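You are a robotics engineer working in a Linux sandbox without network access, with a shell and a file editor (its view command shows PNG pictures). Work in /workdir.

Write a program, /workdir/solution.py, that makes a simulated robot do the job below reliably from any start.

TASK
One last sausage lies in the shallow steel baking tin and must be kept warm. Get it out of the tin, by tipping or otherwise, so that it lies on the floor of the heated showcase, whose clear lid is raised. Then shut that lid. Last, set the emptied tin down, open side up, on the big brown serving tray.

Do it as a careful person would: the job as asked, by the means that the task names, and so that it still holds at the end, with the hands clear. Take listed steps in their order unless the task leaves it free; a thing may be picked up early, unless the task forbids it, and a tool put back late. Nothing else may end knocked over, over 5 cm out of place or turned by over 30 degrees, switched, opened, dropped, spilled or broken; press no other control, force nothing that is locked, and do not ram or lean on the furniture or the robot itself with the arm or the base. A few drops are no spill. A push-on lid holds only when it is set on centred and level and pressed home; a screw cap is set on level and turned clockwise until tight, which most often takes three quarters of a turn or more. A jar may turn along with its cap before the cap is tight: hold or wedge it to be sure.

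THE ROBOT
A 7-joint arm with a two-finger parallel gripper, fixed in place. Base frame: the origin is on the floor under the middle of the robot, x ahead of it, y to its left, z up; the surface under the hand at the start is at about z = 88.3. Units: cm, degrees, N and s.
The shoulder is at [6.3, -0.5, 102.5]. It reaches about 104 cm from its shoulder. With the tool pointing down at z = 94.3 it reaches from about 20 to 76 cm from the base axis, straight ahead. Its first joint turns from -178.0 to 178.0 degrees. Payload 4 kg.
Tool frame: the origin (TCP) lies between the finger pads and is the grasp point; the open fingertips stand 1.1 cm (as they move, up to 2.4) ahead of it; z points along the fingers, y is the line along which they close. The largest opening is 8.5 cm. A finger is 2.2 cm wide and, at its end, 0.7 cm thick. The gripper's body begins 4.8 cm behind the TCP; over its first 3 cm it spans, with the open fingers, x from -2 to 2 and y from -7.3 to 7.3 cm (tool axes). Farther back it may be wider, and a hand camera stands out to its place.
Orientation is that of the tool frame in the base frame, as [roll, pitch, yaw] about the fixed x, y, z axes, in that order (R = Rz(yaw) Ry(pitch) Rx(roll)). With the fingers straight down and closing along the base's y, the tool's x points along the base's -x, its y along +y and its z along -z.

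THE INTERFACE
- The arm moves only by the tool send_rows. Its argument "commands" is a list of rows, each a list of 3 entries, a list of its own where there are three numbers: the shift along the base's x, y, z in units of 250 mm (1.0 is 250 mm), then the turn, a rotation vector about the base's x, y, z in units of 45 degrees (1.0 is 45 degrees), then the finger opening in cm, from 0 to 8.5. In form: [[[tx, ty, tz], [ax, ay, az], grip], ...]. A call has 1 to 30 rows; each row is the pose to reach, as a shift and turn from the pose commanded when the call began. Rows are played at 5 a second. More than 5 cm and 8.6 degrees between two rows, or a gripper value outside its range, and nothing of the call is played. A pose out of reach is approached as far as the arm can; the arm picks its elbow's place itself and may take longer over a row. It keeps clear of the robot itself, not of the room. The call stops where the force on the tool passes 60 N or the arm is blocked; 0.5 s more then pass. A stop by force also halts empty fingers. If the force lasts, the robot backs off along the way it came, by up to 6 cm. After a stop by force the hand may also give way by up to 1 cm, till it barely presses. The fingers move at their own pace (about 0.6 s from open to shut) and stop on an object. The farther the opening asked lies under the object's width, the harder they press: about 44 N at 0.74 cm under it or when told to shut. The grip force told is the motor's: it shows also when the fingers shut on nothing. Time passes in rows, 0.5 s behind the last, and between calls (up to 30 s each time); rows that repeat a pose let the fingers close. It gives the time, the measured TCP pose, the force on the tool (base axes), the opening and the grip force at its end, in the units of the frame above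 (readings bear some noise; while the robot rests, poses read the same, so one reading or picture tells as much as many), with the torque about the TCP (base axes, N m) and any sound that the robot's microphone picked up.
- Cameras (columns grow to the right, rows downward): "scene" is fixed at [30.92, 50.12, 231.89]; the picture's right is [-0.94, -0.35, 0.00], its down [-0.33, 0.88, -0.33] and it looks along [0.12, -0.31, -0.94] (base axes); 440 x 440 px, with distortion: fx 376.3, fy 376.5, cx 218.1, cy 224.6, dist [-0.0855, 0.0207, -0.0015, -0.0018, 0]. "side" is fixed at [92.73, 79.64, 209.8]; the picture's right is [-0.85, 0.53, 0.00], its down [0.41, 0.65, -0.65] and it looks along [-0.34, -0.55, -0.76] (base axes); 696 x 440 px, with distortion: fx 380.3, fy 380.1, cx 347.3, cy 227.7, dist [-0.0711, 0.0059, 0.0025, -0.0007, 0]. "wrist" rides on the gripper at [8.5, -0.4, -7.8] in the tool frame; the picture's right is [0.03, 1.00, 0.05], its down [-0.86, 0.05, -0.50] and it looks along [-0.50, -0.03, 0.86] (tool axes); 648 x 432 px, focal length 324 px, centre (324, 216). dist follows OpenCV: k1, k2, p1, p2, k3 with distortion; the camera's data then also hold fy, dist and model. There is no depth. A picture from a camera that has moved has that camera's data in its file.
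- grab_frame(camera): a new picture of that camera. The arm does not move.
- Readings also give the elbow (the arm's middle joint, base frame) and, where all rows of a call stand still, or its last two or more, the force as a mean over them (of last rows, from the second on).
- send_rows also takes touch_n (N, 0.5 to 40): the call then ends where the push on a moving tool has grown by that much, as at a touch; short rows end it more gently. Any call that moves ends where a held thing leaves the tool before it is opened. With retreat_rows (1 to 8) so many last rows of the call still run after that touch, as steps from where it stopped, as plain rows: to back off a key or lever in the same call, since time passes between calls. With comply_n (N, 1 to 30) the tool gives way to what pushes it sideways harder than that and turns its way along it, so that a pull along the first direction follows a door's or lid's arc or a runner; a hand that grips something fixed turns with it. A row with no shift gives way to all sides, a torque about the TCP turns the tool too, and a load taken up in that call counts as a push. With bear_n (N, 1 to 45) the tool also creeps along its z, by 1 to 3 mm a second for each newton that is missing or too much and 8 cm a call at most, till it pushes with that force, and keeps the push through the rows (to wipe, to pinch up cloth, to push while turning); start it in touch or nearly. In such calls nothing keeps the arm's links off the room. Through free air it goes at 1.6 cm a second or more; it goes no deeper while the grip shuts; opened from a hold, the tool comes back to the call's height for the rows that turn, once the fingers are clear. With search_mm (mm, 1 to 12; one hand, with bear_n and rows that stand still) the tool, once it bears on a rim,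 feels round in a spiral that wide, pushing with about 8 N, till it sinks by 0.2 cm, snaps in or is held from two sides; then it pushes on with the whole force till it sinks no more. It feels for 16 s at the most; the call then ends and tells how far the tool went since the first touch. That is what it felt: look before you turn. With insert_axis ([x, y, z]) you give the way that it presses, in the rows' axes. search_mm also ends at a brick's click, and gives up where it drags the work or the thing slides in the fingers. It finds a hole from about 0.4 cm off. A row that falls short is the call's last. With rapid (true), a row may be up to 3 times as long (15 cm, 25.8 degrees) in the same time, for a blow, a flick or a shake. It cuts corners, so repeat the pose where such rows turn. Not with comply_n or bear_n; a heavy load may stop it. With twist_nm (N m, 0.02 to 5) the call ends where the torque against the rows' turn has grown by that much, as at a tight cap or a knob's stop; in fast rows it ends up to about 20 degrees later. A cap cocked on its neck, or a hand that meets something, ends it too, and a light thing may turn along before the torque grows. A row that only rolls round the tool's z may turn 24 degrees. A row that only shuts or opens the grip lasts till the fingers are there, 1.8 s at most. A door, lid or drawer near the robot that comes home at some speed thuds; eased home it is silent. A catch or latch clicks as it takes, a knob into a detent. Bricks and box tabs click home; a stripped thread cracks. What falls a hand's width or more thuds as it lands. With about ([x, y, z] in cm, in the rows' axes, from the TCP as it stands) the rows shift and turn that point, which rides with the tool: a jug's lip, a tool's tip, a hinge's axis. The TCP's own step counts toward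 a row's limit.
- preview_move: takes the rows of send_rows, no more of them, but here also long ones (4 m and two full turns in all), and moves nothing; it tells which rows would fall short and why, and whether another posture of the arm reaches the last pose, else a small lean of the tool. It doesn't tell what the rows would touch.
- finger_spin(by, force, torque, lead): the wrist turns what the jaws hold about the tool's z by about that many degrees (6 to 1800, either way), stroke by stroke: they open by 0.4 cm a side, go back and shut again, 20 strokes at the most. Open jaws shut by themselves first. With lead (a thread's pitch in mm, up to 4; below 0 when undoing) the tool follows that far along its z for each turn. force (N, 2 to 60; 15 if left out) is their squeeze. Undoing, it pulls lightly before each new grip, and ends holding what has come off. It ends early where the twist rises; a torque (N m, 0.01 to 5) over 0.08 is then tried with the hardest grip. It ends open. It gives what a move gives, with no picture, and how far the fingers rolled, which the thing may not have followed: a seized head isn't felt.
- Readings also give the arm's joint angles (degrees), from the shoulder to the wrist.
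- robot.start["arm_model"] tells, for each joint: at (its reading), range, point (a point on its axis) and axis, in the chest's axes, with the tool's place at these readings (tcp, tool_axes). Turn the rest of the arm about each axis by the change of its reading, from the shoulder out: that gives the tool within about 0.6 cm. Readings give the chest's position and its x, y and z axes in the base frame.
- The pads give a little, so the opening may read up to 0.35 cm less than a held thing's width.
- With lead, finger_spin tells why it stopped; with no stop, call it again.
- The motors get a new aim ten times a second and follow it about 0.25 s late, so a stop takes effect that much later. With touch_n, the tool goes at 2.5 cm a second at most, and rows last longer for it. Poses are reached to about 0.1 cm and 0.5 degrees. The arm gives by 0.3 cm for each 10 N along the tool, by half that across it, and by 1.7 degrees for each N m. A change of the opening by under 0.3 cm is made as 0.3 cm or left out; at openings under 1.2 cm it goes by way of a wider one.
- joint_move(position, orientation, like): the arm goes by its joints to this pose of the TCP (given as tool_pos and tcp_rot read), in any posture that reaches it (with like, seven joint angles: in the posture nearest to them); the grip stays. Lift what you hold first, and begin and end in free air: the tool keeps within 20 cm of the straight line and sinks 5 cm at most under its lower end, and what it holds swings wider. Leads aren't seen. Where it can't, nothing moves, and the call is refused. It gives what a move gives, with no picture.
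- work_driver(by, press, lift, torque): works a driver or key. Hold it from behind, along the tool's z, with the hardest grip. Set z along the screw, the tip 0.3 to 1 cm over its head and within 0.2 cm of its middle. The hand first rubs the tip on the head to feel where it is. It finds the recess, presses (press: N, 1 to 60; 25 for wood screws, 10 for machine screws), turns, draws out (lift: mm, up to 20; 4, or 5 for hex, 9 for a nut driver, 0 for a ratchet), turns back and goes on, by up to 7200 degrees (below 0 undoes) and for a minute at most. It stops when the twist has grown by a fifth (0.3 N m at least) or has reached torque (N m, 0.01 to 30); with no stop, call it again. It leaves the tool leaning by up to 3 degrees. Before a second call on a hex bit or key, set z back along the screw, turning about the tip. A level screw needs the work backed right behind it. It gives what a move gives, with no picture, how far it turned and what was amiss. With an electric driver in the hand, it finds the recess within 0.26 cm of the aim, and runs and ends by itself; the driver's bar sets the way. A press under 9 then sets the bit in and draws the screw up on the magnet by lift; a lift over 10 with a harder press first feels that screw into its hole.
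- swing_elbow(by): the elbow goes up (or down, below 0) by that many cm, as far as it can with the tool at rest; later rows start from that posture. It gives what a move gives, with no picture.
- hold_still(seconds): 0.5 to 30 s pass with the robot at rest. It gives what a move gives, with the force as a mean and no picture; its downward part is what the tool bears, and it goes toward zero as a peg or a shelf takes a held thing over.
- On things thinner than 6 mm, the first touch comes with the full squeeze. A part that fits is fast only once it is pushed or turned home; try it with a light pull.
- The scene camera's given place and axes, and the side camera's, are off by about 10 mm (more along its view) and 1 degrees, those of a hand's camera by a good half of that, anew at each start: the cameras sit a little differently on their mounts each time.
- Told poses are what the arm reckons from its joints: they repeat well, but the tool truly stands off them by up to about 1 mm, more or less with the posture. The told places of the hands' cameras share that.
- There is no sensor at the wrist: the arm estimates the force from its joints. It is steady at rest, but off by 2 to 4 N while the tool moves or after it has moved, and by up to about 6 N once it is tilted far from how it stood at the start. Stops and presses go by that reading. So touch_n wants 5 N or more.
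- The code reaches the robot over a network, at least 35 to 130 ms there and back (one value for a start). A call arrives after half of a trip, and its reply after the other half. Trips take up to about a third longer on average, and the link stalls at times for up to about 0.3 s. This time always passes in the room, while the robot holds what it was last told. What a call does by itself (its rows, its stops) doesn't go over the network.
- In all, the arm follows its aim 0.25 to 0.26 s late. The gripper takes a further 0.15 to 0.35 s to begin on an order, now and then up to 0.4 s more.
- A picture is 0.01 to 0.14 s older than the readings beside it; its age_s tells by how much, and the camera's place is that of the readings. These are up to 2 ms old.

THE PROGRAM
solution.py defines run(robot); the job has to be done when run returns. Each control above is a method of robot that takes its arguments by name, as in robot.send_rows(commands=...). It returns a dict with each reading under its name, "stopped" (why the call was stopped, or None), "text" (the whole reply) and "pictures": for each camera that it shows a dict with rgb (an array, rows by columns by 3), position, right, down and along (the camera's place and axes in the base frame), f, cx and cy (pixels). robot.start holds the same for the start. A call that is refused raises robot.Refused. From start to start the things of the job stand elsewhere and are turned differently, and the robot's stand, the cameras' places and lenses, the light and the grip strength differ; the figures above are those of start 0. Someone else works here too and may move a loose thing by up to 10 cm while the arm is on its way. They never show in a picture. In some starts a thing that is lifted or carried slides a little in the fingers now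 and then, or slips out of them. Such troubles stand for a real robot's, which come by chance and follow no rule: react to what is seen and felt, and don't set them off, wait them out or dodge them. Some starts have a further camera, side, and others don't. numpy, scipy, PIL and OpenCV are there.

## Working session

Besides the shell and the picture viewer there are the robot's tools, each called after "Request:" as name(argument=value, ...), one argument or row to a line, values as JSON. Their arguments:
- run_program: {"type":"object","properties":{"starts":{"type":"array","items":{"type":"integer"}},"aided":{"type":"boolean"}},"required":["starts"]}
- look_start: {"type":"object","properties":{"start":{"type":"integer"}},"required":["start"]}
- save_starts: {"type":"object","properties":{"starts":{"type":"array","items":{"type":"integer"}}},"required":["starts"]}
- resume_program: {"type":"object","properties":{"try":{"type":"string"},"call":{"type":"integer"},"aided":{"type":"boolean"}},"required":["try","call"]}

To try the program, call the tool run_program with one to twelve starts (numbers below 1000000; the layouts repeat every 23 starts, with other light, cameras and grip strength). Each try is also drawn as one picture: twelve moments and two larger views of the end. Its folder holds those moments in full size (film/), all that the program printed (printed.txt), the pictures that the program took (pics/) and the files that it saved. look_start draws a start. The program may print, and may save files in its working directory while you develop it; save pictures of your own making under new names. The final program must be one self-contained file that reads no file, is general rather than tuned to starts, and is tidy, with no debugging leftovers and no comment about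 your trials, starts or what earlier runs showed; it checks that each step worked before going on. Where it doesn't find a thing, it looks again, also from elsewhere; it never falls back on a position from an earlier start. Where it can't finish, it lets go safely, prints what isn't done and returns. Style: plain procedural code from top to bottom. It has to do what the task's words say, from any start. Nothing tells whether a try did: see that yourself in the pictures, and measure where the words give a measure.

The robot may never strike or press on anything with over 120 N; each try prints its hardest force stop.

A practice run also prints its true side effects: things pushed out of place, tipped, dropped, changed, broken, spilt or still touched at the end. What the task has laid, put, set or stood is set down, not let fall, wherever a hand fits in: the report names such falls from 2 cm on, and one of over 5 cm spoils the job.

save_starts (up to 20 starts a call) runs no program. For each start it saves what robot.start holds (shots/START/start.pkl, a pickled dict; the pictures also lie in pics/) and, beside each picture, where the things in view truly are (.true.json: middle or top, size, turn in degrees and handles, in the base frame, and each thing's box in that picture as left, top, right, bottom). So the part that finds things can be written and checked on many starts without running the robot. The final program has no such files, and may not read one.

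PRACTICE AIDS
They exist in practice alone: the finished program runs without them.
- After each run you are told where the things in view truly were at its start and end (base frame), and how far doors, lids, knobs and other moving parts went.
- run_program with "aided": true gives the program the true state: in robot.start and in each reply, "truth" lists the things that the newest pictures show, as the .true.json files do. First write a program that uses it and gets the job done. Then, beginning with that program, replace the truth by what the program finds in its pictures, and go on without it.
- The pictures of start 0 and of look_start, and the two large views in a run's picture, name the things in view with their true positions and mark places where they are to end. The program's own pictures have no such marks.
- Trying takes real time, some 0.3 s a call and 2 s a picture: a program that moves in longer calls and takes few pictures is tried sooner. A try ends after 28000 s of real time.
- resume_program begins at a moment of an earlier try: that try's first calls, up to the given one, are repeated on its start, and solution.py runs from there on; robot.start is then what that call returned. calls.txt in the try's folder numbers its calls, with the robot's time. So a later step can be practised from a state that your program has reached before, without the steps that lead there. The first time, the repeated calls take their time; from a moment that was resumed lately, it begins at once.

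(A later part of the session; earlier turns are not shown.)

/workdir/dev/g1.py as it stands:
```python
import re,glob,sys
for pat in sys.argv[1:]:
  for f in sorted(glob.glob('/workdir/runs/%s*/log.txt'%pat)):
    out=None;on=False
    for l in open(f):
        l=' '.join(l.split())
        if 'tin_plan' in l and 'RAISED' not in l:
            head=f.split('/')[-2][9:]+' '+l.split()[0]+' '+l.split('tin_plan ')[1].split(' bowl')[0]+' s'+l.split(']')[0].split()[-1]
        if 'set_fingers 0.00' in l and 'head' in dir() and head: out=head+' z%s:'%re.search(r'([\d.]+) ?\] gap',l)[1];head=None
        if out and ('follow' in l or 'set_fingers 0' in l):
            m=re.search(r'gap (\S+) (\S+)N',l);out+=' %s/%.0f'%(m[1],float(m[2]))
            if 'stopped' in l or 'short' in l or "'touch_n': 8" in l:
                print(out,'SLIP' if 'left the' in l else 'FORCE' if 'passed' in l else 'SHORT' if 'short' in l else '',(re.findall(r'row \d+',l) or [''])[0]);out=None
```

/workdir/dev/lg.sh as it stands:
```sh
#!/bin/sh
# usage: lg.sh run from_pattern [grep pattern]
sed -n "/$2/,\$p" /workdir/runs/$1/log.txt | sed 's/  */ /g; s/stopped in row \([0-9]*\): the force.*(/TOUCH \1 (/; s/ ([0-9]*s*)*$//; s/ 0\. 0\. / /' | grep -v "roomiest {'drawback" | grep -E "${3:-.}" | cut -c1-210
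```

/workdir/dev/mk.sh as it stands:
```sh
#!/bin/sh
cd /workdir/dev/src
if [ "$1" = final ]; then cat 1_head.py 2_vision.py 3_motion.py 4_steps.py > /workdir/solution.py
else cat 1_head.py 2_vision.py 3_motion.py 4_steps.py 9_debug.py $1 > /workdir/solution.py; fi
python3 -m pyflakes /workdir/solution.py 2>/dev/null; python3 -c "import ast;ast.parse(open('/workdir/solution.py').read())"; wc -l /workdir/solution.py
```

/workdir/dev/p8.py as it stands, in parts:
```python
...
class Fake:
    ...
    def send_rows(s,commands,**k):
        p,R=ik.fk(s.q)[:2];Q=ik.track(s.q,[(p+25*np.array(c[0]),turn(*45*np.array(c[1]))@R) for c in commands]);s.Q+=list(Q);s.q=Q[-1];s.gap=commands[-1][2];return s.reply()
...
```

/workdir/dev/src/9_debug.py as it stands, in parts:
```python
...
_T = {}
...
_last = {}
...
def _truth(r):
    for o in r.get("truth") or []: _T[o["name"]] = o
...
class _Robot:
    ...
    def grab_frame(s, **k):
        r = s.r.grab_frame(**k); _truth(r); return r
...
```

```bash
cd /workdir/dev; python3 g1.py 030; echo; ./lg.sh 030_start79 "survey ====" | head -24
```

```text
71 t159 N 26 tilt 42 grip (20, 90, 20) 20 s1. z90.07: 0.37/29 0.41/29 0.41/29 0.41/30 0.37/29  row 9
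71 t235 N 26 tilt 41 grip (10, 90, -30) 20 s1. z90.02: 0.54/31 0.41/29 0.41/30 0.41/29 0.37/29  row 11
72 t190 N 20 tilt 58 grip (10, -90, 20) 20 s1.06 z91.04: 0.59/23 0.40/21 0.00/19 SLIP row 18
73 t150 N 35 tilt 37 grip (20, 90, 30) 20 s1.02 z90.25: 0.36/39 0.00/35 SLIP row 6
73 t192 N 35 tilt 37 grip (10, 90, 30) 20 s1.03 z90.37: 0.55/41 0.40/39 0.44/40 0.36/39 0.36/40  row 8
74 t160 N 27 tilt 37 grip (10, 90, 10) 10 s0.99 z90.75: 0.56/33 0.37/31 0.40/30 0.40/31 0.43/31  row 8
74 t222 N 27 tilt 38 grip (20, 90, -30) 20 s1. z90.89: 0.37/30 0.00/25 SLIP row 10
74 t263 N 27 tilt 37 grip (10, 90, -30) 20 s0.99 z90.93: 0.56/33 0.37/31 0.37/30 0.40/31 0.37/30  row 11
78 t169 N 33 tilt 37 grip (10, 90, 30) 20 s1.01 z92.02: 0.52/39 0.36/37 0.41/37 0.41/37 0.36/37  row 11
79 t158 N 27 tilt 39 grip (20, 90, 40) 20 s0.99 z90.34: 0.36/32 0.36/33 0.00/29 SLIP row 4
79 t202 N 27 tilt 39 grip (20, 90, 40) 20 s1. z90.38: 0.36/32 0.36/32 0.00/29 SLIP row 8
79 t256 N 27 tilt 40 grip (20, 90, 30) 10 s1. z90.24: 0.36/33 0.40/32 0.36/32 0.44/33 0.48/33  row 8
80 t160 N 34 tilt 37 grip (10, 90, 30) 20 s1.06 z91.2: 0.60/41 0.41/39 0.41/39 0.43/39 0.36/39  row 11
81 t161 N 18 tilt 58 grip (10, -90, 30) 20 s1.04 z90.44: 0.59/24 0.44/22 0.41/22 0.41/22 0.37/22  row 9
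82 t158 N 28 tilt 47 grip (20, -90, 20) 20 s1.09 z91.39: 0.40/32 0.44/32 0.40/31 0.44/32 0.40/32  row 10
84 t155 N 24 tilt 44 grip (10, 90, 10) 20 s0.98 z91.11: 0.56/9 0.56/30 0.00/25 SLIP row 5
84 t219 N 24 tilt 44 grip (10, -90, 0) 20 s0.98 z90.98: 0.56/24 0.37/21 0.40/21 0.37/21 0.37/21  row 7
84 t283 N 24 tilt 44 grip (20, 90, -50) 10 s0.98 z91.1: 0.37/28 0.37/28 0.37/28 0.40/29 0.53/30  row 11
86 t157 N 26 tilt 45 grip (20, -90, 20) 20 s1.03 z91.66: 0.37/30 0.40/30 0.40/30 0.40/29 0.37/30  row 10
88 t154 N 26 tilt 48 grip (10, 90, 10) 10 s1.06 z91.09: 0.55/33 0.41/32 0.41/32 0.48/33 0.53/33  row 8

t56 survey ==== DONE
t60 follow -> [ 25. 9.1 117.1 -0. 0. 25.6] | p [ 24.88 9.06 117.08] gap 3.44 0.1N F [0.0, -0.9, 1.5] q [ 62 -17 23 96 7 99 -13] |
t64 follow -> [ 34.4 16.4 105.3 7.5 -13. 30. ] | p [ 34.44 16.38 105.31] gap 3.44 0.0N F [-0.4, 0.4, 0.8] q [ 26 -7 -3 114 -1 59 1] |
t66 snapshot 8
t66 sausage_in [33.95 16.01 88.92] w1.82 h-180 o0.39 False TRUE [34.0, 16.1, 88.9] yaw -89.0 tilt 1
t68 follow -> [ 33.4 16. 96.3 0.1 -15. 0.4] | p [33.34 16.01 96.3 ] gap 5.48 0.1N F [-0.2, -0.7, 1.6] q [ 26 0 -13 126 13 43 -47] |
t68 snapshot 9
t68 sausage_in [33.95 16.02 88.92] w1.81 h-180 o0.40 False TRUE [34.0, 16.1, 88.9] yaw -89.0 tilt 1
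t69 follow -> [ 33.4 16. 94.8 0.1 -15. 0.4] | p [33.37 16.05 94.77] gap 4.08 0.2N F [-0.8, 0.4, -0.3] q [ 26 2 -13 128 16 40 -51] |
t72 follow {'touch_n': 6} -> [ 33.4 16. 88.8 -0.2 -15.1 0.3] | p [33.35 15.98 90.31] gap 4.08 0.0N F [0.1, -0.3, 3.4] q [ 28 7 -13 133 23 31 -59] | TOUCH 14
t73 follow -> [ 33.4 16. 90.6 0.1 -15. 0.4] | p [33.36 16. 90.56] gap 4.08 0.2N F [0.7, -0.1, 0.8] q [ 28 7 -13 133 22 31 -58] |
t89 close_gently p [33.38 16.04 90.56] gap 1.52 5.8N F [0.8, -1.1, 1.7] q [ 27 7 -13 132 21 31 -57]
t90 follow -> [ 33.4 16. 95.1 0.1 -14.7 0.2] | p [33.33 16.07 95.14] gap 1.52 5.2N F [-0.4, -1.3, -0.5] q [ 26 1 -14 127 14 41 -49] |
t96 follow -> [ 64.6 -6.4 102.5 0.1 -15. 0.6] | p [ 64.7 -6.54 102.47] gap 1.52 5.6N F [-0.3, 0.7, 0.6] q [ 0 29 13 74 -10 63 15] |
t100 follow {'touch_n': 6} -> [ 64.7 -6.5 97.5 0.2 -15.2 0.6] | p [64.65 -6.42 98.7 ] gap 1.52 5.1N F [0.4, -0.5, 4.1] q [ 1 30 14 79 -12 57 16] | TOUCH 18
t102 set_fingers 2.92 p [64.65 -6.42 98.69] gap 2.96 0.0N F [0.5, -0.7, 3.1] q [ 1 30 14 79 -12 57 16]
t102 follow -> [ 64.6 -6.4 102.5 0.1 -15. 0.6] | p [ 64.7 -6.41 102.54] gap 2.96 0.0N F [-0.9, 1.1, 0.9] q [ 1 29 14 74 -11 64 15] |
t104 follow -> [ 61.8 -6.1 112.1 -3.2 -29.8 -6.2] | p [ 61.71 -6.13 112.11] gap 2.96 0.1N F [0.4, 0.4, 1.2] q [ 6 13 17 86 -6 51 6] |
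t105 snapshot 10
t105 sausage_in [65.19 -6.55 97.22] w1.35 h-179 o0.80 True TRUE [65.3, -6.5, 96.9] yaw -89.0 tilt 2
t105 put_sausage_in ==== DONE
t108 follow -> [ 25. 9.1 117.1 -0. -0. 25.6] | p [ 24.98 9.06 117.07] gap 8.48 0.1N F [0.7, -1.1, 1.8] q [ 22 -14 -2 95 0 98 1] |
t113 follow -> [ 37.8 -16.7 158.8 0.8 -80. -89.4] | p [ 37.84 -16.67 158.83] gap 3.40 0.0N F [0.5, -1.0, 0.7] q [ 10 -23 38 61 -25 67 -59] |
t113 snapshot 11
```

```bash
cd /workdir/dev; ./lg.sh 030_start88 "shut_lid ====" "follow|plan|RAISED|set_f" | head -40; echo; ./lg.sh 030_start72 "tin_plan" "follow|plan|RAISED|set_f|SOUND" | head -32
```

```text
t135 set_fingers 0.00 p [ 35. -10.2 120.49] gap 0.00 26.1N F [-0.3, -1.7, -0.4] q [ 5 -43 23 126 -2 36 -70]
t140 follow -> [ 25.2 8.5 117.6 -0. 0. 23.9] | p [ 25.15 8.52 117.66] gap 0.00 25.6N F [-0.1, -0.2, -0.7] q [ 37 -14 9 94 2 100 -4] |
t144 follow -> [ 61.3 50.2 118.5 40.3 -44.5 42.2] | p [ 61.26 50.26 118.46] gap 0.00 26.2N F [-1.8, -2.9, 0.0] q [38 24 -6 78 9 18 -7] |
t150 follow -> [ 34.8 24.6 110.6 9.8 -11.4 40.6] | p [ 34.81 24.57 110.59] gap 8.52 0.1N F [0.1, -1.3, -0.6] q [ 29 -2 -10 99 0 67 1] |
t154 follow -> [ 33.2 23.6 101.6 9.8 -11.3 40.9] | p [ 33.14 23.61 101.6 ] gap 8.52 0.1N F [1.6, -0.3, -0.1] q [ 29 0 -11 115 -1 51 1] |
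t154 tin_way RAISED Setback('found no free way for the tin')
t154 tin_plan N 26 tilt 48 grip (10, 90, 10) 10 bowl 2.2 d 12.8 room -67.5 [ 32.2 5.71 89.45 185.76 1.06]
t166 follow -> [41.6 23.6 95.2 -9.9 10.1 89.7] | p [41.6 23.63 95.14] gap 2.57 0.0N F [-1.2, -0.3, -0.5] q [ 27 32 -13 84 8 79 48] |
t170 follow {'touch_n': 6} -> [41.6 23.6 89.6 -9.7 10.2 89.5] | p [41.6 23.68 91.06] gap 2.57 0.1N F [-0.5, -1.4, 1.0] q [ 27 34 -13 88 9 73 47] | TOUCH 12
t172 set_fingers 1.25 p [41.6 23.68 91.06] gap 1.25 0.1N F [-0.2, -1.3, 0.5] q [ 27 34 -13 88 9 73 47]
t173 follow {'touch_n': 6} -> [41.6 23.7 89.6 -9.7 10.1 89.4] | p [41.63 23.68 91.05] gap 1.25 0.1N F [-0.4, -1.1, 1.0] q [ 27 35 -13 87 9 73 47] | TOUCH 3
t175 set_fingers 0.00 p [41.57 23.64 91.09] gap 0.55 33.2N F [-0.1, -1.9, 3.1] q [ 27 35 -13 87 9 73 48]
t179 follow -> [ 40.9 26. 109.3 -3.5 -29.4 101.4] | p [ 40.94 26.03 109.21] gap 0.41 31.7N F [0.3, -1.8, -5.3] q [ 42 6 -14 100 32 63 34] |
t182 follow -> [ 31.9 6.1 109.3 -7.6 -28.6 93.3] | p [ 31.81 6.07 109.26] gap 0.41 32.1N F [0.8, -2.2, -3.3] q [ 34 -22 -5 122 24 64 48] |
t185 follow -> [ 40.4 7. 92.2 -11. 8.8 96.6] | p [40.45 7. 92.17] gap 0.48 32.6N F [0.1, -1.8, 0.7] q [ 24 23 8 104 5 65 78] |
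t187 follow {'touch_n': 8} -> [ 40.4 7. 89.4 -10.9 9.7 96.9] | p [40.54 6.96 91.26] gap 0.53 33.4N F [-0.1, -0.2, 0.9] q [ 24 24 8 104 5 64 79] | TOUCH 8
t188 set_fingers 1.93 p [40.47 6.99 91.14] gap 1.87 0.0N F [0.1, -1.4, 1.1] q [ 24 24 8 106 5 63 77]
t190 follow -> [ 40.4 7. 95.2 -11. 8.8 96.6] | p [40.41 6.99 95.2 ] gap 1.87 0.0N F [-0.6, 0.4, 0.2] q [ 24 20 8 102 5 69 78] |
t193 follow -> [ 25.2 8.5 117.6 -0. -0. 23.9] | p [ 25.14 8.5 117.74] gap 1.87 0.1N F [-0.6, -0.5, -0.8] q [ 28 -14 3 94 1 100 -1] |
t196 follow -> [ 61.7 50.5 118.5 40.3 -44.5 42.2] | p [ 61.72 50.52 118.44] gap 1.87 0.1N F [-0.3, -3.0, 0.2] q [41 25 -2 77 1 18 -1] |
t203 follow -> [ 34.3 6.1 109.3 3.2 -14.7 12.2] | p [ 34.36 6.06 109.42] gap 8.52 0.1N F [0.6, -1.1, 0.4] q [ 37 -16 18 112 7 68 -8] |
t207 follow -> [ 26.6 -2.8 101.4 -0.7 -5. -7.7] | p [ 26.62 -2.78 101.29] gap 8.52 0.1N F [1.3, -0.1, -1.1] q [ 29 -19 26 126 10 66 -16] |
t207 tin_plan N 26 tilt 47 grip (20, -90, -10) 10 bowl 13.1 d 12.9 room -63.3 [34.31 8.36 89.45 11.68 1.05]
t224 follow -> [ 22.3 -10.9 95.1 10.8 19.5 -93.4] | p [ 22.35 -10.97 95.1 ] gap 2.57 0.0N F [-0.8, 0.1, -0.8] q [ 6 12 46 121 -4 73 -51] |
t230 follow -> [ 25.3 -10.8 121.3 -0.3 -5. -3. ] | p [ 25.25 -10.74 121.37] gap 2.57 0.0N F [-0.3, 0.1, -0.6] q [ 30 -22 34 89 12 104 3] |
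t238 follow -> [ 3.5 -12.1 118. -13.2 7.1 -118.1] | p [ 3.47 -12.06 118.02] gap 8.52 0.1N F [-0.7, -1.5, -0.5] q [-27 -38 7 105 21 110 -78] |
t241 follow -> [ -10. -13.4 99.6 -3.2 3.8 -140. ] | p [-10.02 -13.49 99.53] gap 8.52 0.0N F [0.7, -0.3, -0.3] q [-26 -55 43 129 39 95 -82] |
t244 follow -> [ -9.2 -14.5 107.4 -10.4 10.9 -136.3] | p [ -9.16 -14.42 107.45] gap 8.52 0.1N F [0.3, -0.2, -0.1] q [-30 -50 27 122 37 101 -80] |
t245 put_tin_on_tray RAISED Setback('found no free way')
t252 follow {'touch_n': 12} -> [ -8.5 -13.8 110.8 -10.3 11.1 -136.4] | p [ -8.55 -13.83 110.87] gap 8.52 0.1N F [-0.5, 0.4, -1.1] q [-34 -47 25 116 34 103 -75] |
t255 follow -> [ 25.2 8.5 117.6 -0. -0. 23.9] | p [ 0.66 -4.07 113.89] gap 8.52 0.0N F [-0.2, -1.1, -0.4] q [-30 -41 14 111 10 117 -22] | the arm fell short
t263 follow -> [ 25.2 8.5 117.6 -0. -0. 23.9] | p [ 8.82 2.97 113.5 ] gap 8.52 0.1N F [0.4, -0.7, -0.5] q [-90 -41 -13 112 -3 117 40] | the arm fell short
t263 put_tin_on_tray RAISED Setback('the arm fell short')
t264 follow {'touch_n': 12} -> [ 9.3 2.5 117. 7.8 7. -39.3] | p [ 8.83 2.93 113.54] gap 8.52 0.0N F [-0.1, -0.6, -0.4] q [-89 -41 -13 112 -3 117 39] | the arm fell short
t265 follow -> [ 25.2 8.5 117.6 -0. -0. 23.9] | p [ 8.93 3. 113.62] gap 8.52 0.1N F [-0.5, -0.8, 0.0] q [-88 -41 -13 112 -4 118 38] | the arm fell short
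t276 follow -> [ 25.2 8.5 117.6 -0. -0. 23.9] | p [ 25.19 8.6 117.68] gap 8.52 0.2N F [-0.2, -0.6, 0.7] q [ 46 -15 15 94 4 100 -7] |
t282 follow -> [ 61.6 50.4 118.5 40.3 -44.5 42.2] | p [ 61.67 50.46 118.42] gap 8.52 0.1N F [0.6, -3.4, -0.5] q [ 38 25 -7 77 12 18 -10] |
t293 follow -> [ 3.8 -11.4 115.1 -13.2 7.1 -118.1] | p [ 5.39 -2.23 114.15] gap 8.52 0.1N F [0.2, 0.8, 0.1] q [ -90 41 -169 111 2 118 -175] | the arm fell short
t293 put_tin_on_tray RAISED Setback('the arm fell short')
t295 follow {'touch_n': 12} -> [ 5.8 -1.7 117.6 -7.8 6.8 -93.7] | p [ 5.41 -2.13 114.27] gap 8.52 0.1N F [-0.3, -0.1, 0.7] q [ -90 41 -169 111 2 118 -175] | the arm fell short

t190 tin_plan N 20 tilt 58 grip (10, -90, 20) 20 bowl -7.4 d 13.5 room 2.6 [73.89 32.23 90.38 3.49 1.06]
t217 follow -> [29.2 -2.7 95.5 20. -9.7 91.3] | p [29.32 -2.7 95.51] gap 2.60 0.1N F [2.9, -1.8, 0.9] q [ 8 -4 43 134 -24 55 141] |
t222 follow {'touch_n': 6} -> [ 29.3 -2.7 89.9 20.2 -10.1 91.3] | p [29.32 -2.64 91. ] gap 2.60 0.0N F [1.8, -1.3, 2.4] q [ 5 4 45 139 -34 49 157] | TOUCH 14
t224 set_fingers 1.25 p [29.29 -2.62 91. ] gap 1.33 0.3N F [0.8, -0.4, 1.4] q [ 5 4 45 139 -34 49 157]
t225 follow {'touch_n': 6} -> [ 29.3 -2.6 89.9 20.2 -10. 91.2] | p [29.31 -2.65 90.99] gap 1.27 0.2N F [1.6, -0.7, 1.1] q [ 5 4 45 139 -34 49 157] | TOUCH 3
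t228 set_fingers 0.00 p [29.23 -2.71 91.04] gap 0.59 22.9N F [1.6, 1.9, 3.7] q [ 5 4 45 140 -34 49 158]
t232 follow -> [ 32.3 -1. 110.9 30.4 29.3 67.6] | p [ 32.28 -0.99 110.85] gap 0.40 21.3N F [2.9, -0.1, -2.7] q [ 5 21 38 88 -22 118 101] |
t236 follow -> [ 65.6 37. 111.6 42.2 2.1 26.5] | p [ 43.25 18.68 110.89] gap 0.00 19.2N F [4.2, -1.6, 1.5] q [ 23 9 31 101 -48 81 42] | stopped in row 18: the held thing left the tool; the command
t236 put_tin_on_tray RAISED Setback('stopped in row 18: the held thing left the tool; the commanded pose is now the measured one')
t238 set_fingers 1.40 p [ 43.24 18.66 110.85] gap 1.40 0.0N F [3.6, -1.5, 1.5] q [ 23 9 31 101 -48 80 42]
t240 follow {'touch_n': 12} -> [ 43.1 16.3 113.4 42.2 -2.1 21. ] | p [ 43.14 16.32 113.53] gap 1.40 0.1N F [5.2, 0.0, 0.2] q [ 20 8 32 97 -46 86 41] |
t242 follow -> [ 25.2 8.5 117.9 -0. -0. 23.9] | p [ 25.21 8.43 117.92] gap 1.40 0.1N F [2.4, 0.7, -0.1] q [ 33 -14 6 94 2 100 -3] |
t245 follow -> [ 64.4 27.7 123.2 19.3 -40.6 25.4] | p [ 64.42 27.78 123.14] gap 1.40 0.1N F [1.9, -0.7, 0.6] q [32 16 10 70 -5 50 4] |
t250 follow -> [ 42.4 14.7 109.4 11.2 -27.8 22. ] | p [ 42.42 14.68 109.36] gap 8.53 0.1N F [1.5, -0.4, 1.8] q [ 31 -10 8 114 2 45 -2] |
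t254 follow -> [ 41.7 11.9 109.6 4.8 -14.2 18.5] | p [ 41.76 11.92 109.55] gap 8.53 0.0N F [1.7, -0.6, 0.3] q [ 29 -2 11 102 0 66 0] |
t259 follow -> [ 40.8 35.7 109.4 21.5 -20.9 45.7] | p [ 40.77 35.82 109.41] gap 8.53 0.1N F [2.6, 0.5, -0.2] q [42 6 -4 99 1 46 -1] |
t264 follow -> [ 27.9 48.8 101.4 27.4 -12.3 65.9] | p [ 28. 48.79 101.44] gap 8.53 0.0N F [3.0, -0.4, 1.2] q [ 59 15 -8 104 5 31 -5] |
t269 follow -> [ 15.2 65.3 104.7 14.9 -2.1 82. ] | p [ 15.3 65.36 104.76] gap 8.53 0.0N F [2.9, -1.0, 0.7] q [ 77 40 -13 51 9 75 -4] |
t273 follow -> [ 6.7 68.4 105.7 15. -0.2 89.4] | p [ 6.71 68.41 105.61] gap 8.53 0.1N F [2.7, -0.9, 1.2] q [ 85 45 -14 41 11 80 -4] |
t278 follow -> [ -5.9 69.6 107.4 14.1 26.5 151.9] | p [ -5.9 69.55 107.37] gap 8.53 0.1N F [2.3, 0.1, 2.4] q [ 78 51 -36 36 3 80 54] |
t282 follow -> [ -2.3 72.1 101.4 25.2 16.2 122.7] | p [ -2.33 72.19 101.48] gap 8.53 0.0N F [3.0, 0.5, 3.0] q [ 79 45 -26 57 4 54 28] |
t286 follow -> [ -9.4 72.3 102.9 18. 41.3 156.5] | p [ -9.41 72.3 103. ] gap 8.53 0.0N F [1.1, 1.9, 2.6] q [ 71 57 -46 46 -3 63 64] |
t287 put_tin_on_tray RAISED Setback('the tin does not lie still')
t292 follow {'touch_n': 12} -> [ -7.1 71.3 105.4 18.2 41. 156.4] | p [ -7.09 71.32 105.47] gap 8.53 0.0N F [1.5, 1.6, 1.9] q [ 69 55 -46 46 -3 66 65] |
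t296 follow -> [ 25.2 8.5 117.9 -0. 0. 23.9] | p [ 25.11 8.44 117.85] gap 8.53 0.0N F [0.7, 1.2, -0.6] q [ 13 -14 -7 94 -2 100 4] |
t300 follow -> [ 63.1 27.2 129. 19.4 -40.6 25.5] | p [ 63.19 27.33 128.97] gap 8.53 0.0N F [3.1, -0.1, -0.9] q [ 18 16 -11 60 5 60 -3] |
t305 follow -> [ 29.3 54. 109.6 15. 0.2 90.9] | p [ 29.32 53.99 109.63] gap 8.53 0.0N F [1.0, -0.5, -0.2] q [ 48 31 -30 61 10 77 18] |
t312 follow -> [ 17.4 46.3 100. 43.7 -10.7 76.2] | p [ 17.39 46.23 100.12] gap 8.53 0.0N F [4.1, -1.1, 1.9] q [ 79 5 3 130 19 0 -19] |
t317 follow -> [ 13.6 67.9 104.7 14.9 -1.7 83.6] | p [ 13.63 67.94 104.66] gap 8.53 0.1N F [3.0, 0.4, 1.0] q [ 78 44 -14 43 11 78 -5] |
t321 follow -> [10.3 69.7 99.9 15. -0.9 86.5] | p [10.28 69.7 99.94] gap 8.53 0.0N F [1.2, 0.0, 2.2] q [ 82 47 -14 46 12 73 -5] |
t325 follow -> [ 7.6 67.1 107.4 27.2 12.6 114.9] | p [ 7.59 67.07 107.42] gap 8.53 0.1N F [2.2, -0.3, 1.7] q [ 66 36 -31 64 4 57 26] |
t329 follow -> [ 16.7 70.7 101.4 29.7 -4.5 81.4] | p [ 16.66 70.73 101.34] gap 8.53 0.0N F [2.9, -2.0, 1.6] q [ 75 38 -12 66 11 47 -7] |
```

```bash
cd /workdir/runs; for f in 0{16,17,18,19,20,30}*/log.txt; do echo -n "$(dirname $f): "; grep -E "sausage_in|close_gently" $f | grep -B1 -A1 close_gently | sed -E 's/^(t[0-9]+) sausage_in.* (w[0-9.]+) .*/\1 \2/; s/^(t[0-9]+) close_gently.*(gap [0-9.]+ [0-9.]+N).*/\1 \2/' | tr '\n' ' '; echo; done; sed -n 20,50p 030_start79/calls.txt | cut -c1-200
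```

```text
016*: 
017*: 
018*: 
019_start49: t69 w1.95 t86 gap 2.04 4.0N t102 w1.90 
019_start51: t72 w1.83 t93 gap 1.77 3.9N t111 w1.69 
019_start53: t68 w2.03 t85 gap 2.11 3.8N t102 w1.96 
019_start60: t68 w1.85 t84 gap 2.00 4.2N t101 w1.84 
019_start62: t76 w1.87 t89 gap 1.94 20.9N t90 put_sausage_in RAISED Setback('stopped in row 3: the held thing left the tool; the commanded pose is now the measured one') -- t103 w1.77 t120 gap 1.87 5.3N t136 w1.70 
019_start64: t70 w1.84 t87 gap 1.92 3.6N t104 w1.79 
020_start66: t72 w1.84 t92 gap 1.80 5.6N t109 w1.70 
020_start67: t70 w2.11 t87 gap 2.21 3.2N t103 w2.09 
020_start68: t72 w1.98 t89 gap 2.09 4.7N t105 w1.88 
020_start69: t67 w2.14 t84 gap 2.24 3.5N t104 w2.09 
020_start70: t78 w1.91 t96 gap 1.93 4.5N t114 w1.72 
020_start71: t72 w2.08 t90 gap 2.18 3.8N t108 w2.03 
020_start72: t72 w1.99 t89 gap 2.08 3.2N t106 w1.92 
020_start73: t68 w1.86 t85 gap 1.96 4.9N t104 w1.80 
020_start74: t72 w1.80 t90 gap 1.71 4.4N t106 w1.57 
020_start75: t70 w1.87 t88 gap 1.97 5.3N t105 w1.85 
020_start76: t69 w2.02 t87 gap 2.11 4.7N t105 w1.91 
020_start77: t73 w1.90 t90 gap 2.04 3.1N t110 w1.83 
030_start71: t69 w2.08 t86 gap 2.18 3.9N t104 w2.02 
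030_start72: t67 w1.99 t85 gap 1.89 19.4N t85 put_sausage_in RAISED Setback('stopped in row 1: the held thing left the tool; the commanded pose is now the measured one') -- t96 w1.93 t115 gap 1.95 4.4N t132 w1.83 
030_start73: t64 w1.86 t81 gap 1.96 5.1N t100 w1.80 
030_start74: t69 w1.80 t85 gap 1.89 3.6N t103 w1.73 
030_start78: t65 w2.04 t81 gap 2.16 4.8N t100 w1.96 
030_start79: t68 w1.81 t89 gap 1.52 5.8N t105 w1.35 
030_start80: t68 w1.77 t85 gap 1.88 4.8N t103 w1.70 
030_start81: t69 w1.88 t88 gap 1.96 5.4N t105 w1.77 
030_start82: t69 w2.09 t86 gap 2.20 3.6N t104 w2.05 
030_start84: t68 w2.15 t85 gap 2.20 4.5N t102 w2.09 
030_start86: t68 w1.80 t85 gap 1.95 4.4N t103 w1.65 
030_start88: t68 w2.16 t84 gap 2.23 3.1N t101 w2.10 
20 64.5 s send_rows
21 66.0 s send_rows
22 66.1 s grab_frame
23 67.7 s send_rows
24 67.7 s grab_frame
25 69.0 s send_rows
26 72.3 s send_rows
27 73.0 s send_rows
28 75.0 s send_rows
29 76.8 s send_rows
30 78.7 s send_rows
31 80.7 s send_rows
32 82.0 s send_rows
33 84.4 s send_rows
34 86.5 s send_rows
35 88.8 s send_rows
36 90.2 s send_rows
37 96.0 s send_rows
38 100.1 s send_rows
39 101.5 s send_rows
40 102.4 s send_rows
41 103.6 s send_rows
42 105.3 s send_rows
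43 105.4 s grab_frame
44 108.2 s send_rows
45 112.9 s send_rows
46 112.9 s grab_frame
47 114.2 s send_rows
48 114.2 s grab_frame
49 115.8 s send_rows
50 118.3 s send_rowsgrep: 016*/log.txt: No such file or directory
grep: 017*/log.txt: No such file or directory
grep: 018*/log.txt: No such file or directory
```

```bash
cd /workdir/dev; sed -n 20,40p snaps.py; python3 snaps.py 030_start79:8,9,10 030_start88:15,16,17,18,19,20,21,22,23
```

```text
    return im
if __name__=='__main__':
    L=[(a.split(':')[0],int(k)) for a in sys.argv[1:] for k in a.split(':')[1].split(',')]
    sheet([full(snaps(r)[k-1])['rgb'] for r,k in L],['%s:%d'%(r[4:],k) for r,k in L])
```

View /workdir/dev/out/m.png

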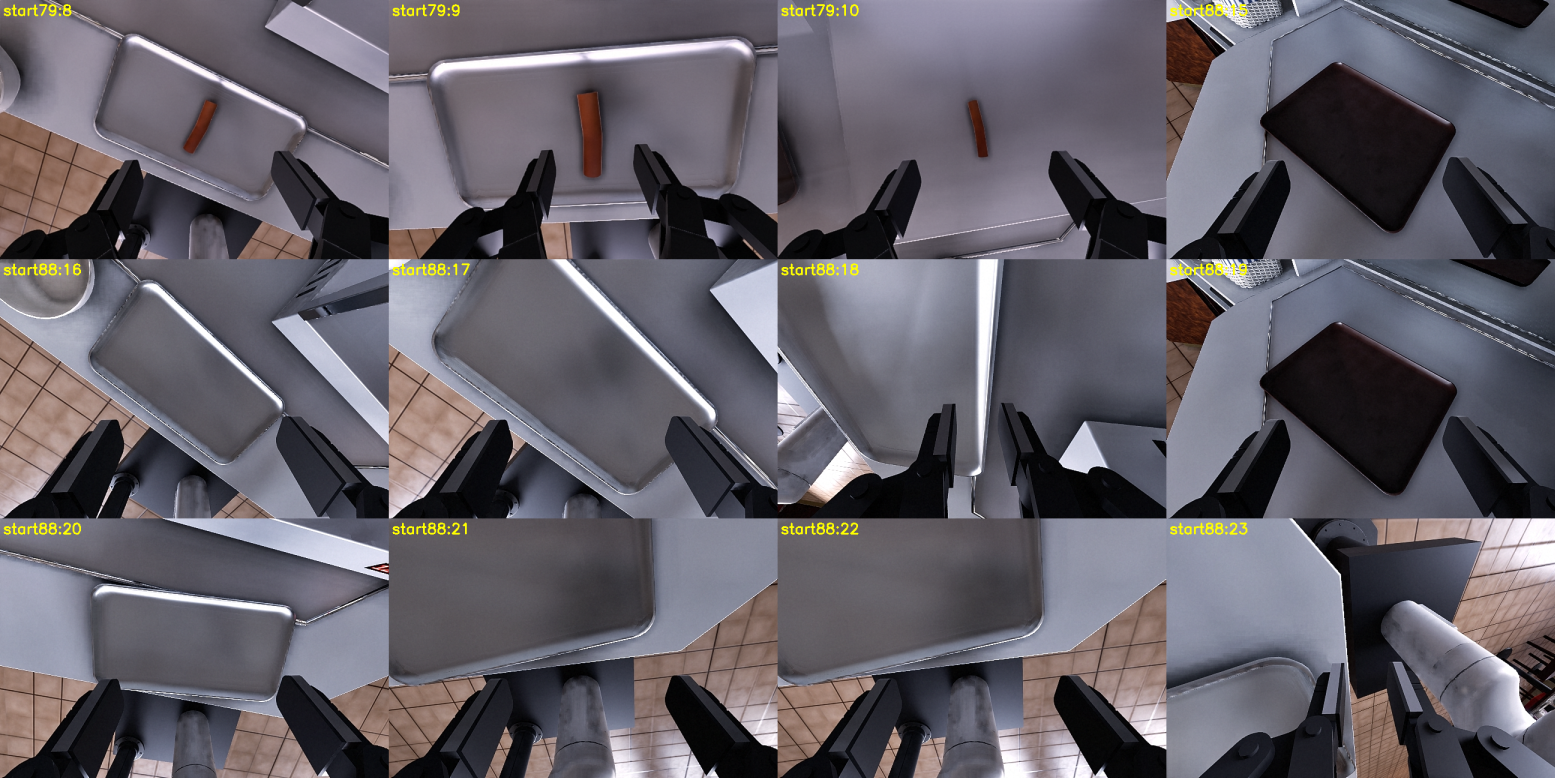

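```bash
cd /workdir/dev; cat > src/x6.py <<'EOF'

def run(robot):
    r = robot.start
    def size():
        r = robot.grab_frame(camera="wrist"); _truth(r); return _T["sausage"]["size"], _T["sausage"]["centre"]
    print(size())
    for opening in np.arange(1.81 + 0.5, 1.4, -0.11):
        stage = [[[0, 0, 0], [0, 0, 0], float(value)] for value in (opening + 0.5, opening, opening, opening)]
        r = robot.send_rows(commands=stage)
        print("%.2f" % opening, r["clock"], r["finger_gap"], r["grasp_force"], r["stopped"], size())
        if r["grasp_force"] > 3: break
    print(r["text"])
EOF
./mk.sh x6.py
```

```text
1367 /workdir/solution.py
```

Request:
resume_program(
  try="030_start79",
  call=27,
  aided=true,
)

```text
start 79: the program ran to its end; ended at 84 s after 13 calls; force stops 0; side effects: sausage is still touched; picture: runs/031_start79/film.png
truly, at the start (base frame, cm): sausage middle [34.0, 16.1, 88.9], turned -89.0 degrees; heated showcase floor top [71.4, -16.2, 96.1], turned -89.0 degrees; showcase lid middle [69.0, -16.2, 145.7], turned to 66.8 degrees (shut 0.0, open 72.0); baking tray middle [34.0, 16.2, 88.2], turned -89.0 degrees; serving tray middle [68.5, 53.0, 88.6], turned 103.0 degrees
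truly, at the end (base frame, cm): sausage middle [34.0, 16.1, 88.8], turned -89.0 degrees; heated showcase floor top [71.4, -16.2, 96.1], turned -89.0 degrees; showcase lid middle [69.0, -16.2, 145.7], turned to 66.8 degrees (shut 0.0, open 72.0); baking tray middle [34.0, 16.2, 88.2], turned -89.0 degrees; serving tray middle [68.5, 53.0, 88.6], turned 103.0 degrees; cereal bowl middle [27.4, 47.6, 90.2], turned -105.0 degrees
truly, parts that move: showcase lid turns from 0 (shut) to 72 (open) degrees: 66.8 at the start, 66.8 to 66.8 on the way, 66.8 at the end
([2.4, 8.5, 2.1], [34.0, 16.1, 88.9])
2.31 75.0 2.32 0.1 None ([2.4, 8.5, 2.1], [34.0, 16.1, 88.9])
2.20 77.0 2.2 0.0 None ([2.4, 8.5, 2.1], [34.0, 16.1, 88.9])
2.09 79.0 2.12 0.1 None ([2.4, 8.5, 2.1], [34.0, 16.1, 88.9])
1.98 80.4 2.0 0.6 None ([2.4, 8.5, 2.1], [34.0, 16.1, 88.9])
1.87 82.2 1.96 2.0 None ([2.4, 8.5, 2.1], [34.0, 16.1, 88.9])
1.76 84.0 1.92 4.6 None ([2.4, 8.5, 2.1], [34.0, 16.1, 88.8])
clock: 84.0
tool_pos: [33.38, 16.04, 90.59]
tcp_rot: [-179.9, -14.7, 0.2]
wrist_force: [1.4, -1.5, 1.2]
mean force: [1.38, -1.57, 1.28]
ft_torque: [0.08, 0.13, -0.15]
finger_gap: 1.92
grasp_force: 4.6
joint angles: [27.3, 6.9, -12.8, 132.4, 21.2, 31.1, -57.0]
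elbow: [10.61, 1.68, 144.3]
joints allow a turn about the tool's z of: [120.0, -300.0]
chest position: [0.02, 0.01, 102.47]
chest axes: [[1.0, 0.0, 0.0], [0.0, 1.0, 0.0], [0.0, 0.0, 1.0]]
```

```bash
cd /workdir/dev; for r in 019_start62 030_start72 020_start74 019_start51; do ./lg.sh $r "survey ====" | grep -m1 -B2 -A1 close_gently | cut -c1-170; done; cat > src/x6.py <<'EOF'

def run(robot):
    def size():
        r = robot.grab_frame(camera="wrist"); _truth(r); return _T["sausage"]["size"]
    for dz, n in ((0.2, 20), (-0.2, 8), (-0.05, 4), (-0.05, 3)):
        r = robot.send_rows(commands=[[[0, 0, dz / 25], [0, 0, 0], 2.6]] * 2)
        out = []
        for k in range(n):
            stage = [[[0, 0, 0], [0, 0, 0], float(value)] for value in (2.28, 1.78, 1.78, 1.78)]
            r = robot.send_rows(commands=stage)
            out.append("%.2f/%.1f" % (r["finger_gap"], r["grasp_force"]))
        print(r["tool_pos"], r["wrist_force"], *out, size())
EOF
./mk.sh x6.py
```

```text
t80 follow {'touch_n': 6} -> [ 16.8 -31.1 90.1 -9.4 -11.7 -38.6] | p [ 16.82 -31.1 91.71] gap 4.21 0.4N F [-0.9, -0.6, 1.6] q [-38 8 48 131 -28 37 68] | TOUCH 14
t81 follow -> [ 16.8 -31.1 92. -9.4 -11.7 -38.6] | p [ 16.81 -31.1 91.97] gap 4.21 0.1N F [-0.3, -1.0, -0.2] q [-37 7 48 131 -27 37 66] |
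t89 close_gently p [ 16.82 -31.1 91.97] gap 1.94 20.9N F [-0.2, -1.0, -0.4] q [-37 7 48 131 -27 37 66]
t90 follow -> [ 16.8 -31.1 96.5 -9.3 -11.6 -38.7] | p [ 16.88 -31.12 95.22] gap 1.94 0.1N F [-1.8, -0.4, 0.1] q [-34 2 48 127 -17 42 55] | stopped in row 3: the held thin
t72 follow {'touch_n': 6} -> [ 36.6 -1.9 89.6 -0.2 -15. -1.2] | p [36.71 -1.9 91.01] gap 4.28 0.5N F [1.0, 0.9, 2.2] q [ 10 2 16 136 -4 26 8] | TOUCH 14
t73 follow -> [ 36.7 -1.9 91.3 -0.4 -15. -1.3] | p [36.7 -1.87 91.32] gap 4.28 0.0N F [0.2, 0.3, 0.3] q [ 11 2 16 136 -2 27 5] |
t85 close_gently p [36.71 -1.87 91.28] gap 1.89 19.4N F [0.4, 0.3, 0.2] q [ 11 2 16 136 -2 27 5]
t85 follow -> [ 36.7 -1.9 95.8 -0.7 -15.3 -1.6] | p [36.67 -1.87 92.21] gap 1.95 0.9N F [0.3, 0.9, -0.7] q [ 11 0 15 135 -1 29 4] | stopped in row 1: the held thing left 
t77 follow {'touch_n': 6} -> [ 35.5 -7.4 89.4 0.6 -15. 1.8] | p [35.5 -7.42 90.75] gap 4.12 0.1N F [-0.1, -0.7, 1.9] q [ 21 3 43 137 -17 28 38] | TOUCH 14
t78 follow -> [ 35.5 -7.4 91. 0.5 -15. 2. ] | p [35.46 -7.33 91.04] gap 4.12 0.0N F [0.8, 0.2, -0.7] q [ 21 2 43 137 -16 29 37] |
t90 close_gently p [35.47 -7.34 91.01] gap 1.71 4.4N F [0.9, 0.2, -0.7] q [ 21 2 43 137 -16 29 37]
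t91 follow -> [ 35.5 -7.3 95.5 0.7 -15. 2.2] | p [35.47 -7.38 95.55] gap 1.71 4.8N F [1.1, 0.0, -1.2] q [ 22 -5 40 131 -3 39 22] |
t77 follow {'touch_n': 6} -> [ 35.6 -7.4 89.4 0.2 -15.1 2. ] | p [35.53 -7.38 90.81] gap 4.11 0.4N F [-0.3, -1.5, 4.7] q [ 20 2 41 137 -16 28 37] | TOUCH 14
t78 follow -> [ 35.5 -7.4 91.1 0.6 -15. 2.1] | p [35.62 -7.34 91.06] gap 4.11 0.1N F [-0.6, -2.1, 1.5] q [ 19 2 41 137 -16 29 37] |
t93 close_gently p [35.63 -7.36 91.05] gap 1.77 3.9N F [0.1, -2.0, 2.1] q [ 19 2 41 137 -16 29 37]
t95 follow -> [ 35.6 -7.4 95.6 0.6 -15. 2.2] | p [35.59 -7.28 95.64] gap 1.77 3.3N F [-0.8, -1.7, 0.4] q [ 21 -5 38 131 -3 39 22] |
1367 /workdir/solution.py
```

Request:
resume_program(
  try="030_start79",
  call=27,
  aided=true,
)

```text
start 79: the program ran to its end; ended at 148 s after 43 calls; force stops 0; side effects: sausage is still touched; picture: runs/032_start79/film.png
truly, at the start (base frame, cm): sausage middle [34.0, 16.1, 88.9], turned -89.0 degrees; heated showcase floor top [71.4, -16.2, 96.1], turned -89.0 degrees; showcase lid middle [69.0, -16.2, 145.7], turned to 66.8 degrees (shut 0.0, open 72.0); baking tray middle [34.0, 16.2, 88.2], turned -89.0 degrees; serving tray middle [68.5, 53.0, 88.6], turned 103.0 degrees
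truly, at the end (base frame, cm): sausage middle [34.1, 16.1, 88.8], turned -89.0 degrees; heated showcase floor top [71.4, -16.2, 96.1], turned -89.0 degrees; showcase lid middle [69.0, -16.2, 145.7], turned to 66.8 degrees (shut 0.0, open 72.0); baking tray middle [34.0, 16.2, 88.2], turned -89.0 degrees; serving tray middle [68.5, 53.0, 88.6], turned 103.0 degrees; cereal bowl middle [27.4, 47.6, 90.2], turned -105.0 degrees
truly, parts that move: showcase lid turns from 0 (shut) to 72 (open) degrees: 66.8 at the start, 66.8 to 66.8 on the way, 66.8 at the end
[33.4, 16.04, 90.77] [-0.8, -0.7, 0.1] 1.92/3.4 1.76/5.0 1.84/0.1 1.84/0.7 1.80/2.1 1.84/1.3 1.84/1.0 1.84/0.0 1.80/1.6 1.84/0.7 1.80/1.0 1.84/1.3 1.84/0.7 1.80/2.0 1.84/0.3 1.80/1.9 1.84/0.4 1.84/1.2 1.84/0.4 1.80/2.0 [2.4, 8.5, 2.1]
[33.4, 16.04, 90.56] [0.3, -0.3, 1.8] 1.84/0.1 1.80/1.9 1.84/0.5 1.84/0.3 1.80/1.0 1.84/0.6 1.84/0.1 1.80/2.1 [2.4, 8.5, 2.1]
[33.39, 16.04, 90.53] [-1.5, -0.5, 0.1] 1.80/1.0 1.84/0.4 1.84/0.7 1.80/1.5 [2.4, 8.5, 2.1]
[33.38, 16.03, 90.5] [-0.8, -0.7, 0.6] 1.84/0.2 1.80/1.7 1.80/0.7 [2.4, 8.5, 2.1]
```

```bash
cd /workdir/dev; cat > src/x6.py <<'EOF'

def run(robot):
    for o in np.arange(1.95, 1.25, -0.05):
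        out = []
        for k in range(5):
            stage = [[[0, 0, 0], [0, 0, 0], float(value)] for value in (o + .5, o, o, o)]
            t = _last.get("clock", 0)
            r = robot.send_rows(commands=stage); 
            s = "[%.1f] %.2f/%.1f" % (r["clock"] - t, r["finger_gap"], r["grasp_force"])
            r = robot.hold_still(seconds=1); _last.update(r)
            out.append(s + ">%.2f/%.1f" % (r["finger_gap"], r["grasp_force"]))
        print("%.2f" % o, *out)
EOF
./mk.sh x6.py
```

```text
1367 /workdir/solution.py
```

Request:
resume_program(
  try="030_start79",
  call=27,
  aided=true,
)

```text
start 79: the program ran to its end; ended at 315 s after 140 calls; force stops 0; side effects: sausage broken; sausage is still touched; picture: runs/033_start79/film.png
truly, at the start (base frame, cm): sausage middle [34.0, 16.1, 88.9], turned -89.0 degrees; heated showcase floor top [71.4, -16.2, 96.1], turned -89.0 degrees; showcase lid middle [69.0, -16.2, 145.7], turned to 66.8 degrees (shut 0.0, open 72.0); baking tray middle [34.0, 16.2, 88.2], turned -89.0 degrees; serving tray middle [68.5, 53.0, 88.6], turned 103.0 degrees
truly, at the end (base frame, cm): sausage middle [34.0, 16.1, 88.7], turned -89.0 degrees; heated showcase floor top [71.4, -16.2, 96.1], turned -89.0 degrees; showcase lid middle [69.0, -16.2, 145.7], turned to 66.8 degrees (shut 0.0, open 72.0); baking tray middle [34.0, 16.2, 88.2], turned -89.0 degrees; serving tray middle [68.5, 53.0, 88.6], turned 103.0 degrees; cereal bowl middle [27.4, 47.6, 90.2], turned -105.0 degrees
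truly, parts that move: showcase lid turns from 0 (shut) to 72 (open) degrees: 66.8 at the start, 66.8 to 66.8 on the way, 66.8 at the end
1.95 [75.0] 2.00/0.1>2.00/0.8 [1.7] 1.96/1.1>1.96/0.9 [2.0] 2.00/0.6>2.00/1.0 [2.0] 2.00/1.0>2.00/0.5 [2.0] 2.00/0.3>2.00/0.3
1.90 [1.9] 1.96/0.9>1.96/1.4 [2.2] 1.96/0.6>1.96/0.7 [2.0] 1.96/2.2>1.96/2.1 [2.1] 1.96/1.1>1.96/1.5 [2.1] 2.00/0.1>2.00/0.8
1.85 [1.7] 1.96/1.1>1.96/1.2 [1.7] 1.96/1.4>1.96/2.0 [2.0] 1.96/2.1>1.96/2.3 [2.2] 1.92/2.6>1.92/2.8 [2.6] 2.24/0.0>1.84/0.0
1.80 [2.0] 1.84/0.0>1.84/0.1 [1.9] 1.84/0.1>1.84/0.0 [1.9] 1.84/0.1>1.84/0.1 [1.9] 1.84/0.0>1.84/0.1 [2.2] 1.84/0.0>1.84/0.1
1.75 [2.0] 1.76/0.7>1.76/0.7 [2.2] 1.76/0.2>1.76/0.5 [2.0] 1.76/0.2>1.76/0.3 [2.3] 1.76/0.1>1.76/0.1 [2.1] 1.76/0.2>1.76/0.1
1.70 [1.7] 1.72/1.3>1.72/1.2 [2.0] 1.76/0.3>1.76/0.1 [1.8] 1.76/0.4>1.76/0.3 [2.1] 1.76/0.2>1.76/0.2 [2.1] 1.76/0.0>1.76/0.0
1.65 [2.1] 1.72/1.2>1.72/0.7 [2.1] 1.72/1.3>1.72/0.3 [2.0] 1.72/2.4>1.72/1.8 [2.0] 1.72/2.2>1.72/1.8 [2.0] 1.72/0.7>1.72/1.1
1.60 [1.9] 1.72/2.6>1.72/1.9 [2.0] 1.68/2.4>1.68/2.7 [2.0] 1.68/3.6>1.68/3.4 [2.0] 1.72/2.6>1.72/2.8 [1.8] 1.68/3.1>1.68/3.6
1.55 [1.0] 1.68/1.6>1.60/1.0 [1.9] 1.60/1.2>1.60/0.5 [2.1] 1.60/0.8>1.60/0.3 [1.7] 1.60/1.5>1.60/2.1 [1.9] 1.60/0.5>1.60/0.7
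1.50 [2.2] 1.56/2.3>1.56/2.2 [2.2] 1.60/1.5>1.60/0.4 [1.9] 1.56/2.4>1.56/2.4 [2.1] 1.60/0.8>1.60/0.7 [2.2] 1.56/2.6>1.56/2.8
1.45 [2.1] 1.56/2.8>1.56/2.9 [2.1] 1.56/4.0>1.56/3.2 [2.1] 1.56/3.3>1.56/3.4 [1.9] 1.56/3.2>1.56/3.7 [2.2] 1.56/3.4>1.56/3.4
1.40 [1.9] 1.56/3.1>1.56/3.3 [1.6] 1.56/4.7>1.56/4.6 [1.8] 1.56/3.7>1.56/4.6 [2.0] 1.56/3.5>1.56/3.5 [1.9] 1.56/4.8>1.56/4.8
1.35 [2.0] 1.56/4.7>1.56/4.9 [1.0] 1.52/4.8>1.52/5.1 [1.9] 1.52/5.7>1.52/5.7 [0.9] 1.52/9.4>1.56/4.8 [1.8] 1.52/5.4>1.52/5.4
1.30 [1.9] 1.52/6.4>1.52/5.9 [1.6] 1.52/6.7>1.52/6.7 [1.0] 1.52/6.9>1.52/6.4 [1.9] 1.52/6.9>1.52/6.2 [1.8] 1.52/6.7>1.52/7.4
```

```bash
cd /workdir/dev; cat > src/x6.py <<'EOF'

def run(robot):
    _last.update(robot.start)
    def do(*values):
        t = _last["clock"]
        r = robot.send_rows(commands=[[[0, 0, 0], [0, 0, 0], float(v)] for v in values]); _last.update(r)
        return "[%.1f] %.2f/%.1f" % (r["clock"] - t, r["finger_gap"], r["grasp_force"])
    o = 1.82
    for i in range(22):
        out = []
        for k in range(4):
            out.append(do(*[o + .5] * 3) + " " + do(*[o] * 3) + " |")
        print("%.2f" % o, *out)
        if _last["grasp_force"] < 1: o -= 0.1
EOF
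./mk.sh x6.py
```

```text
1369 /workdir/solution.py
```

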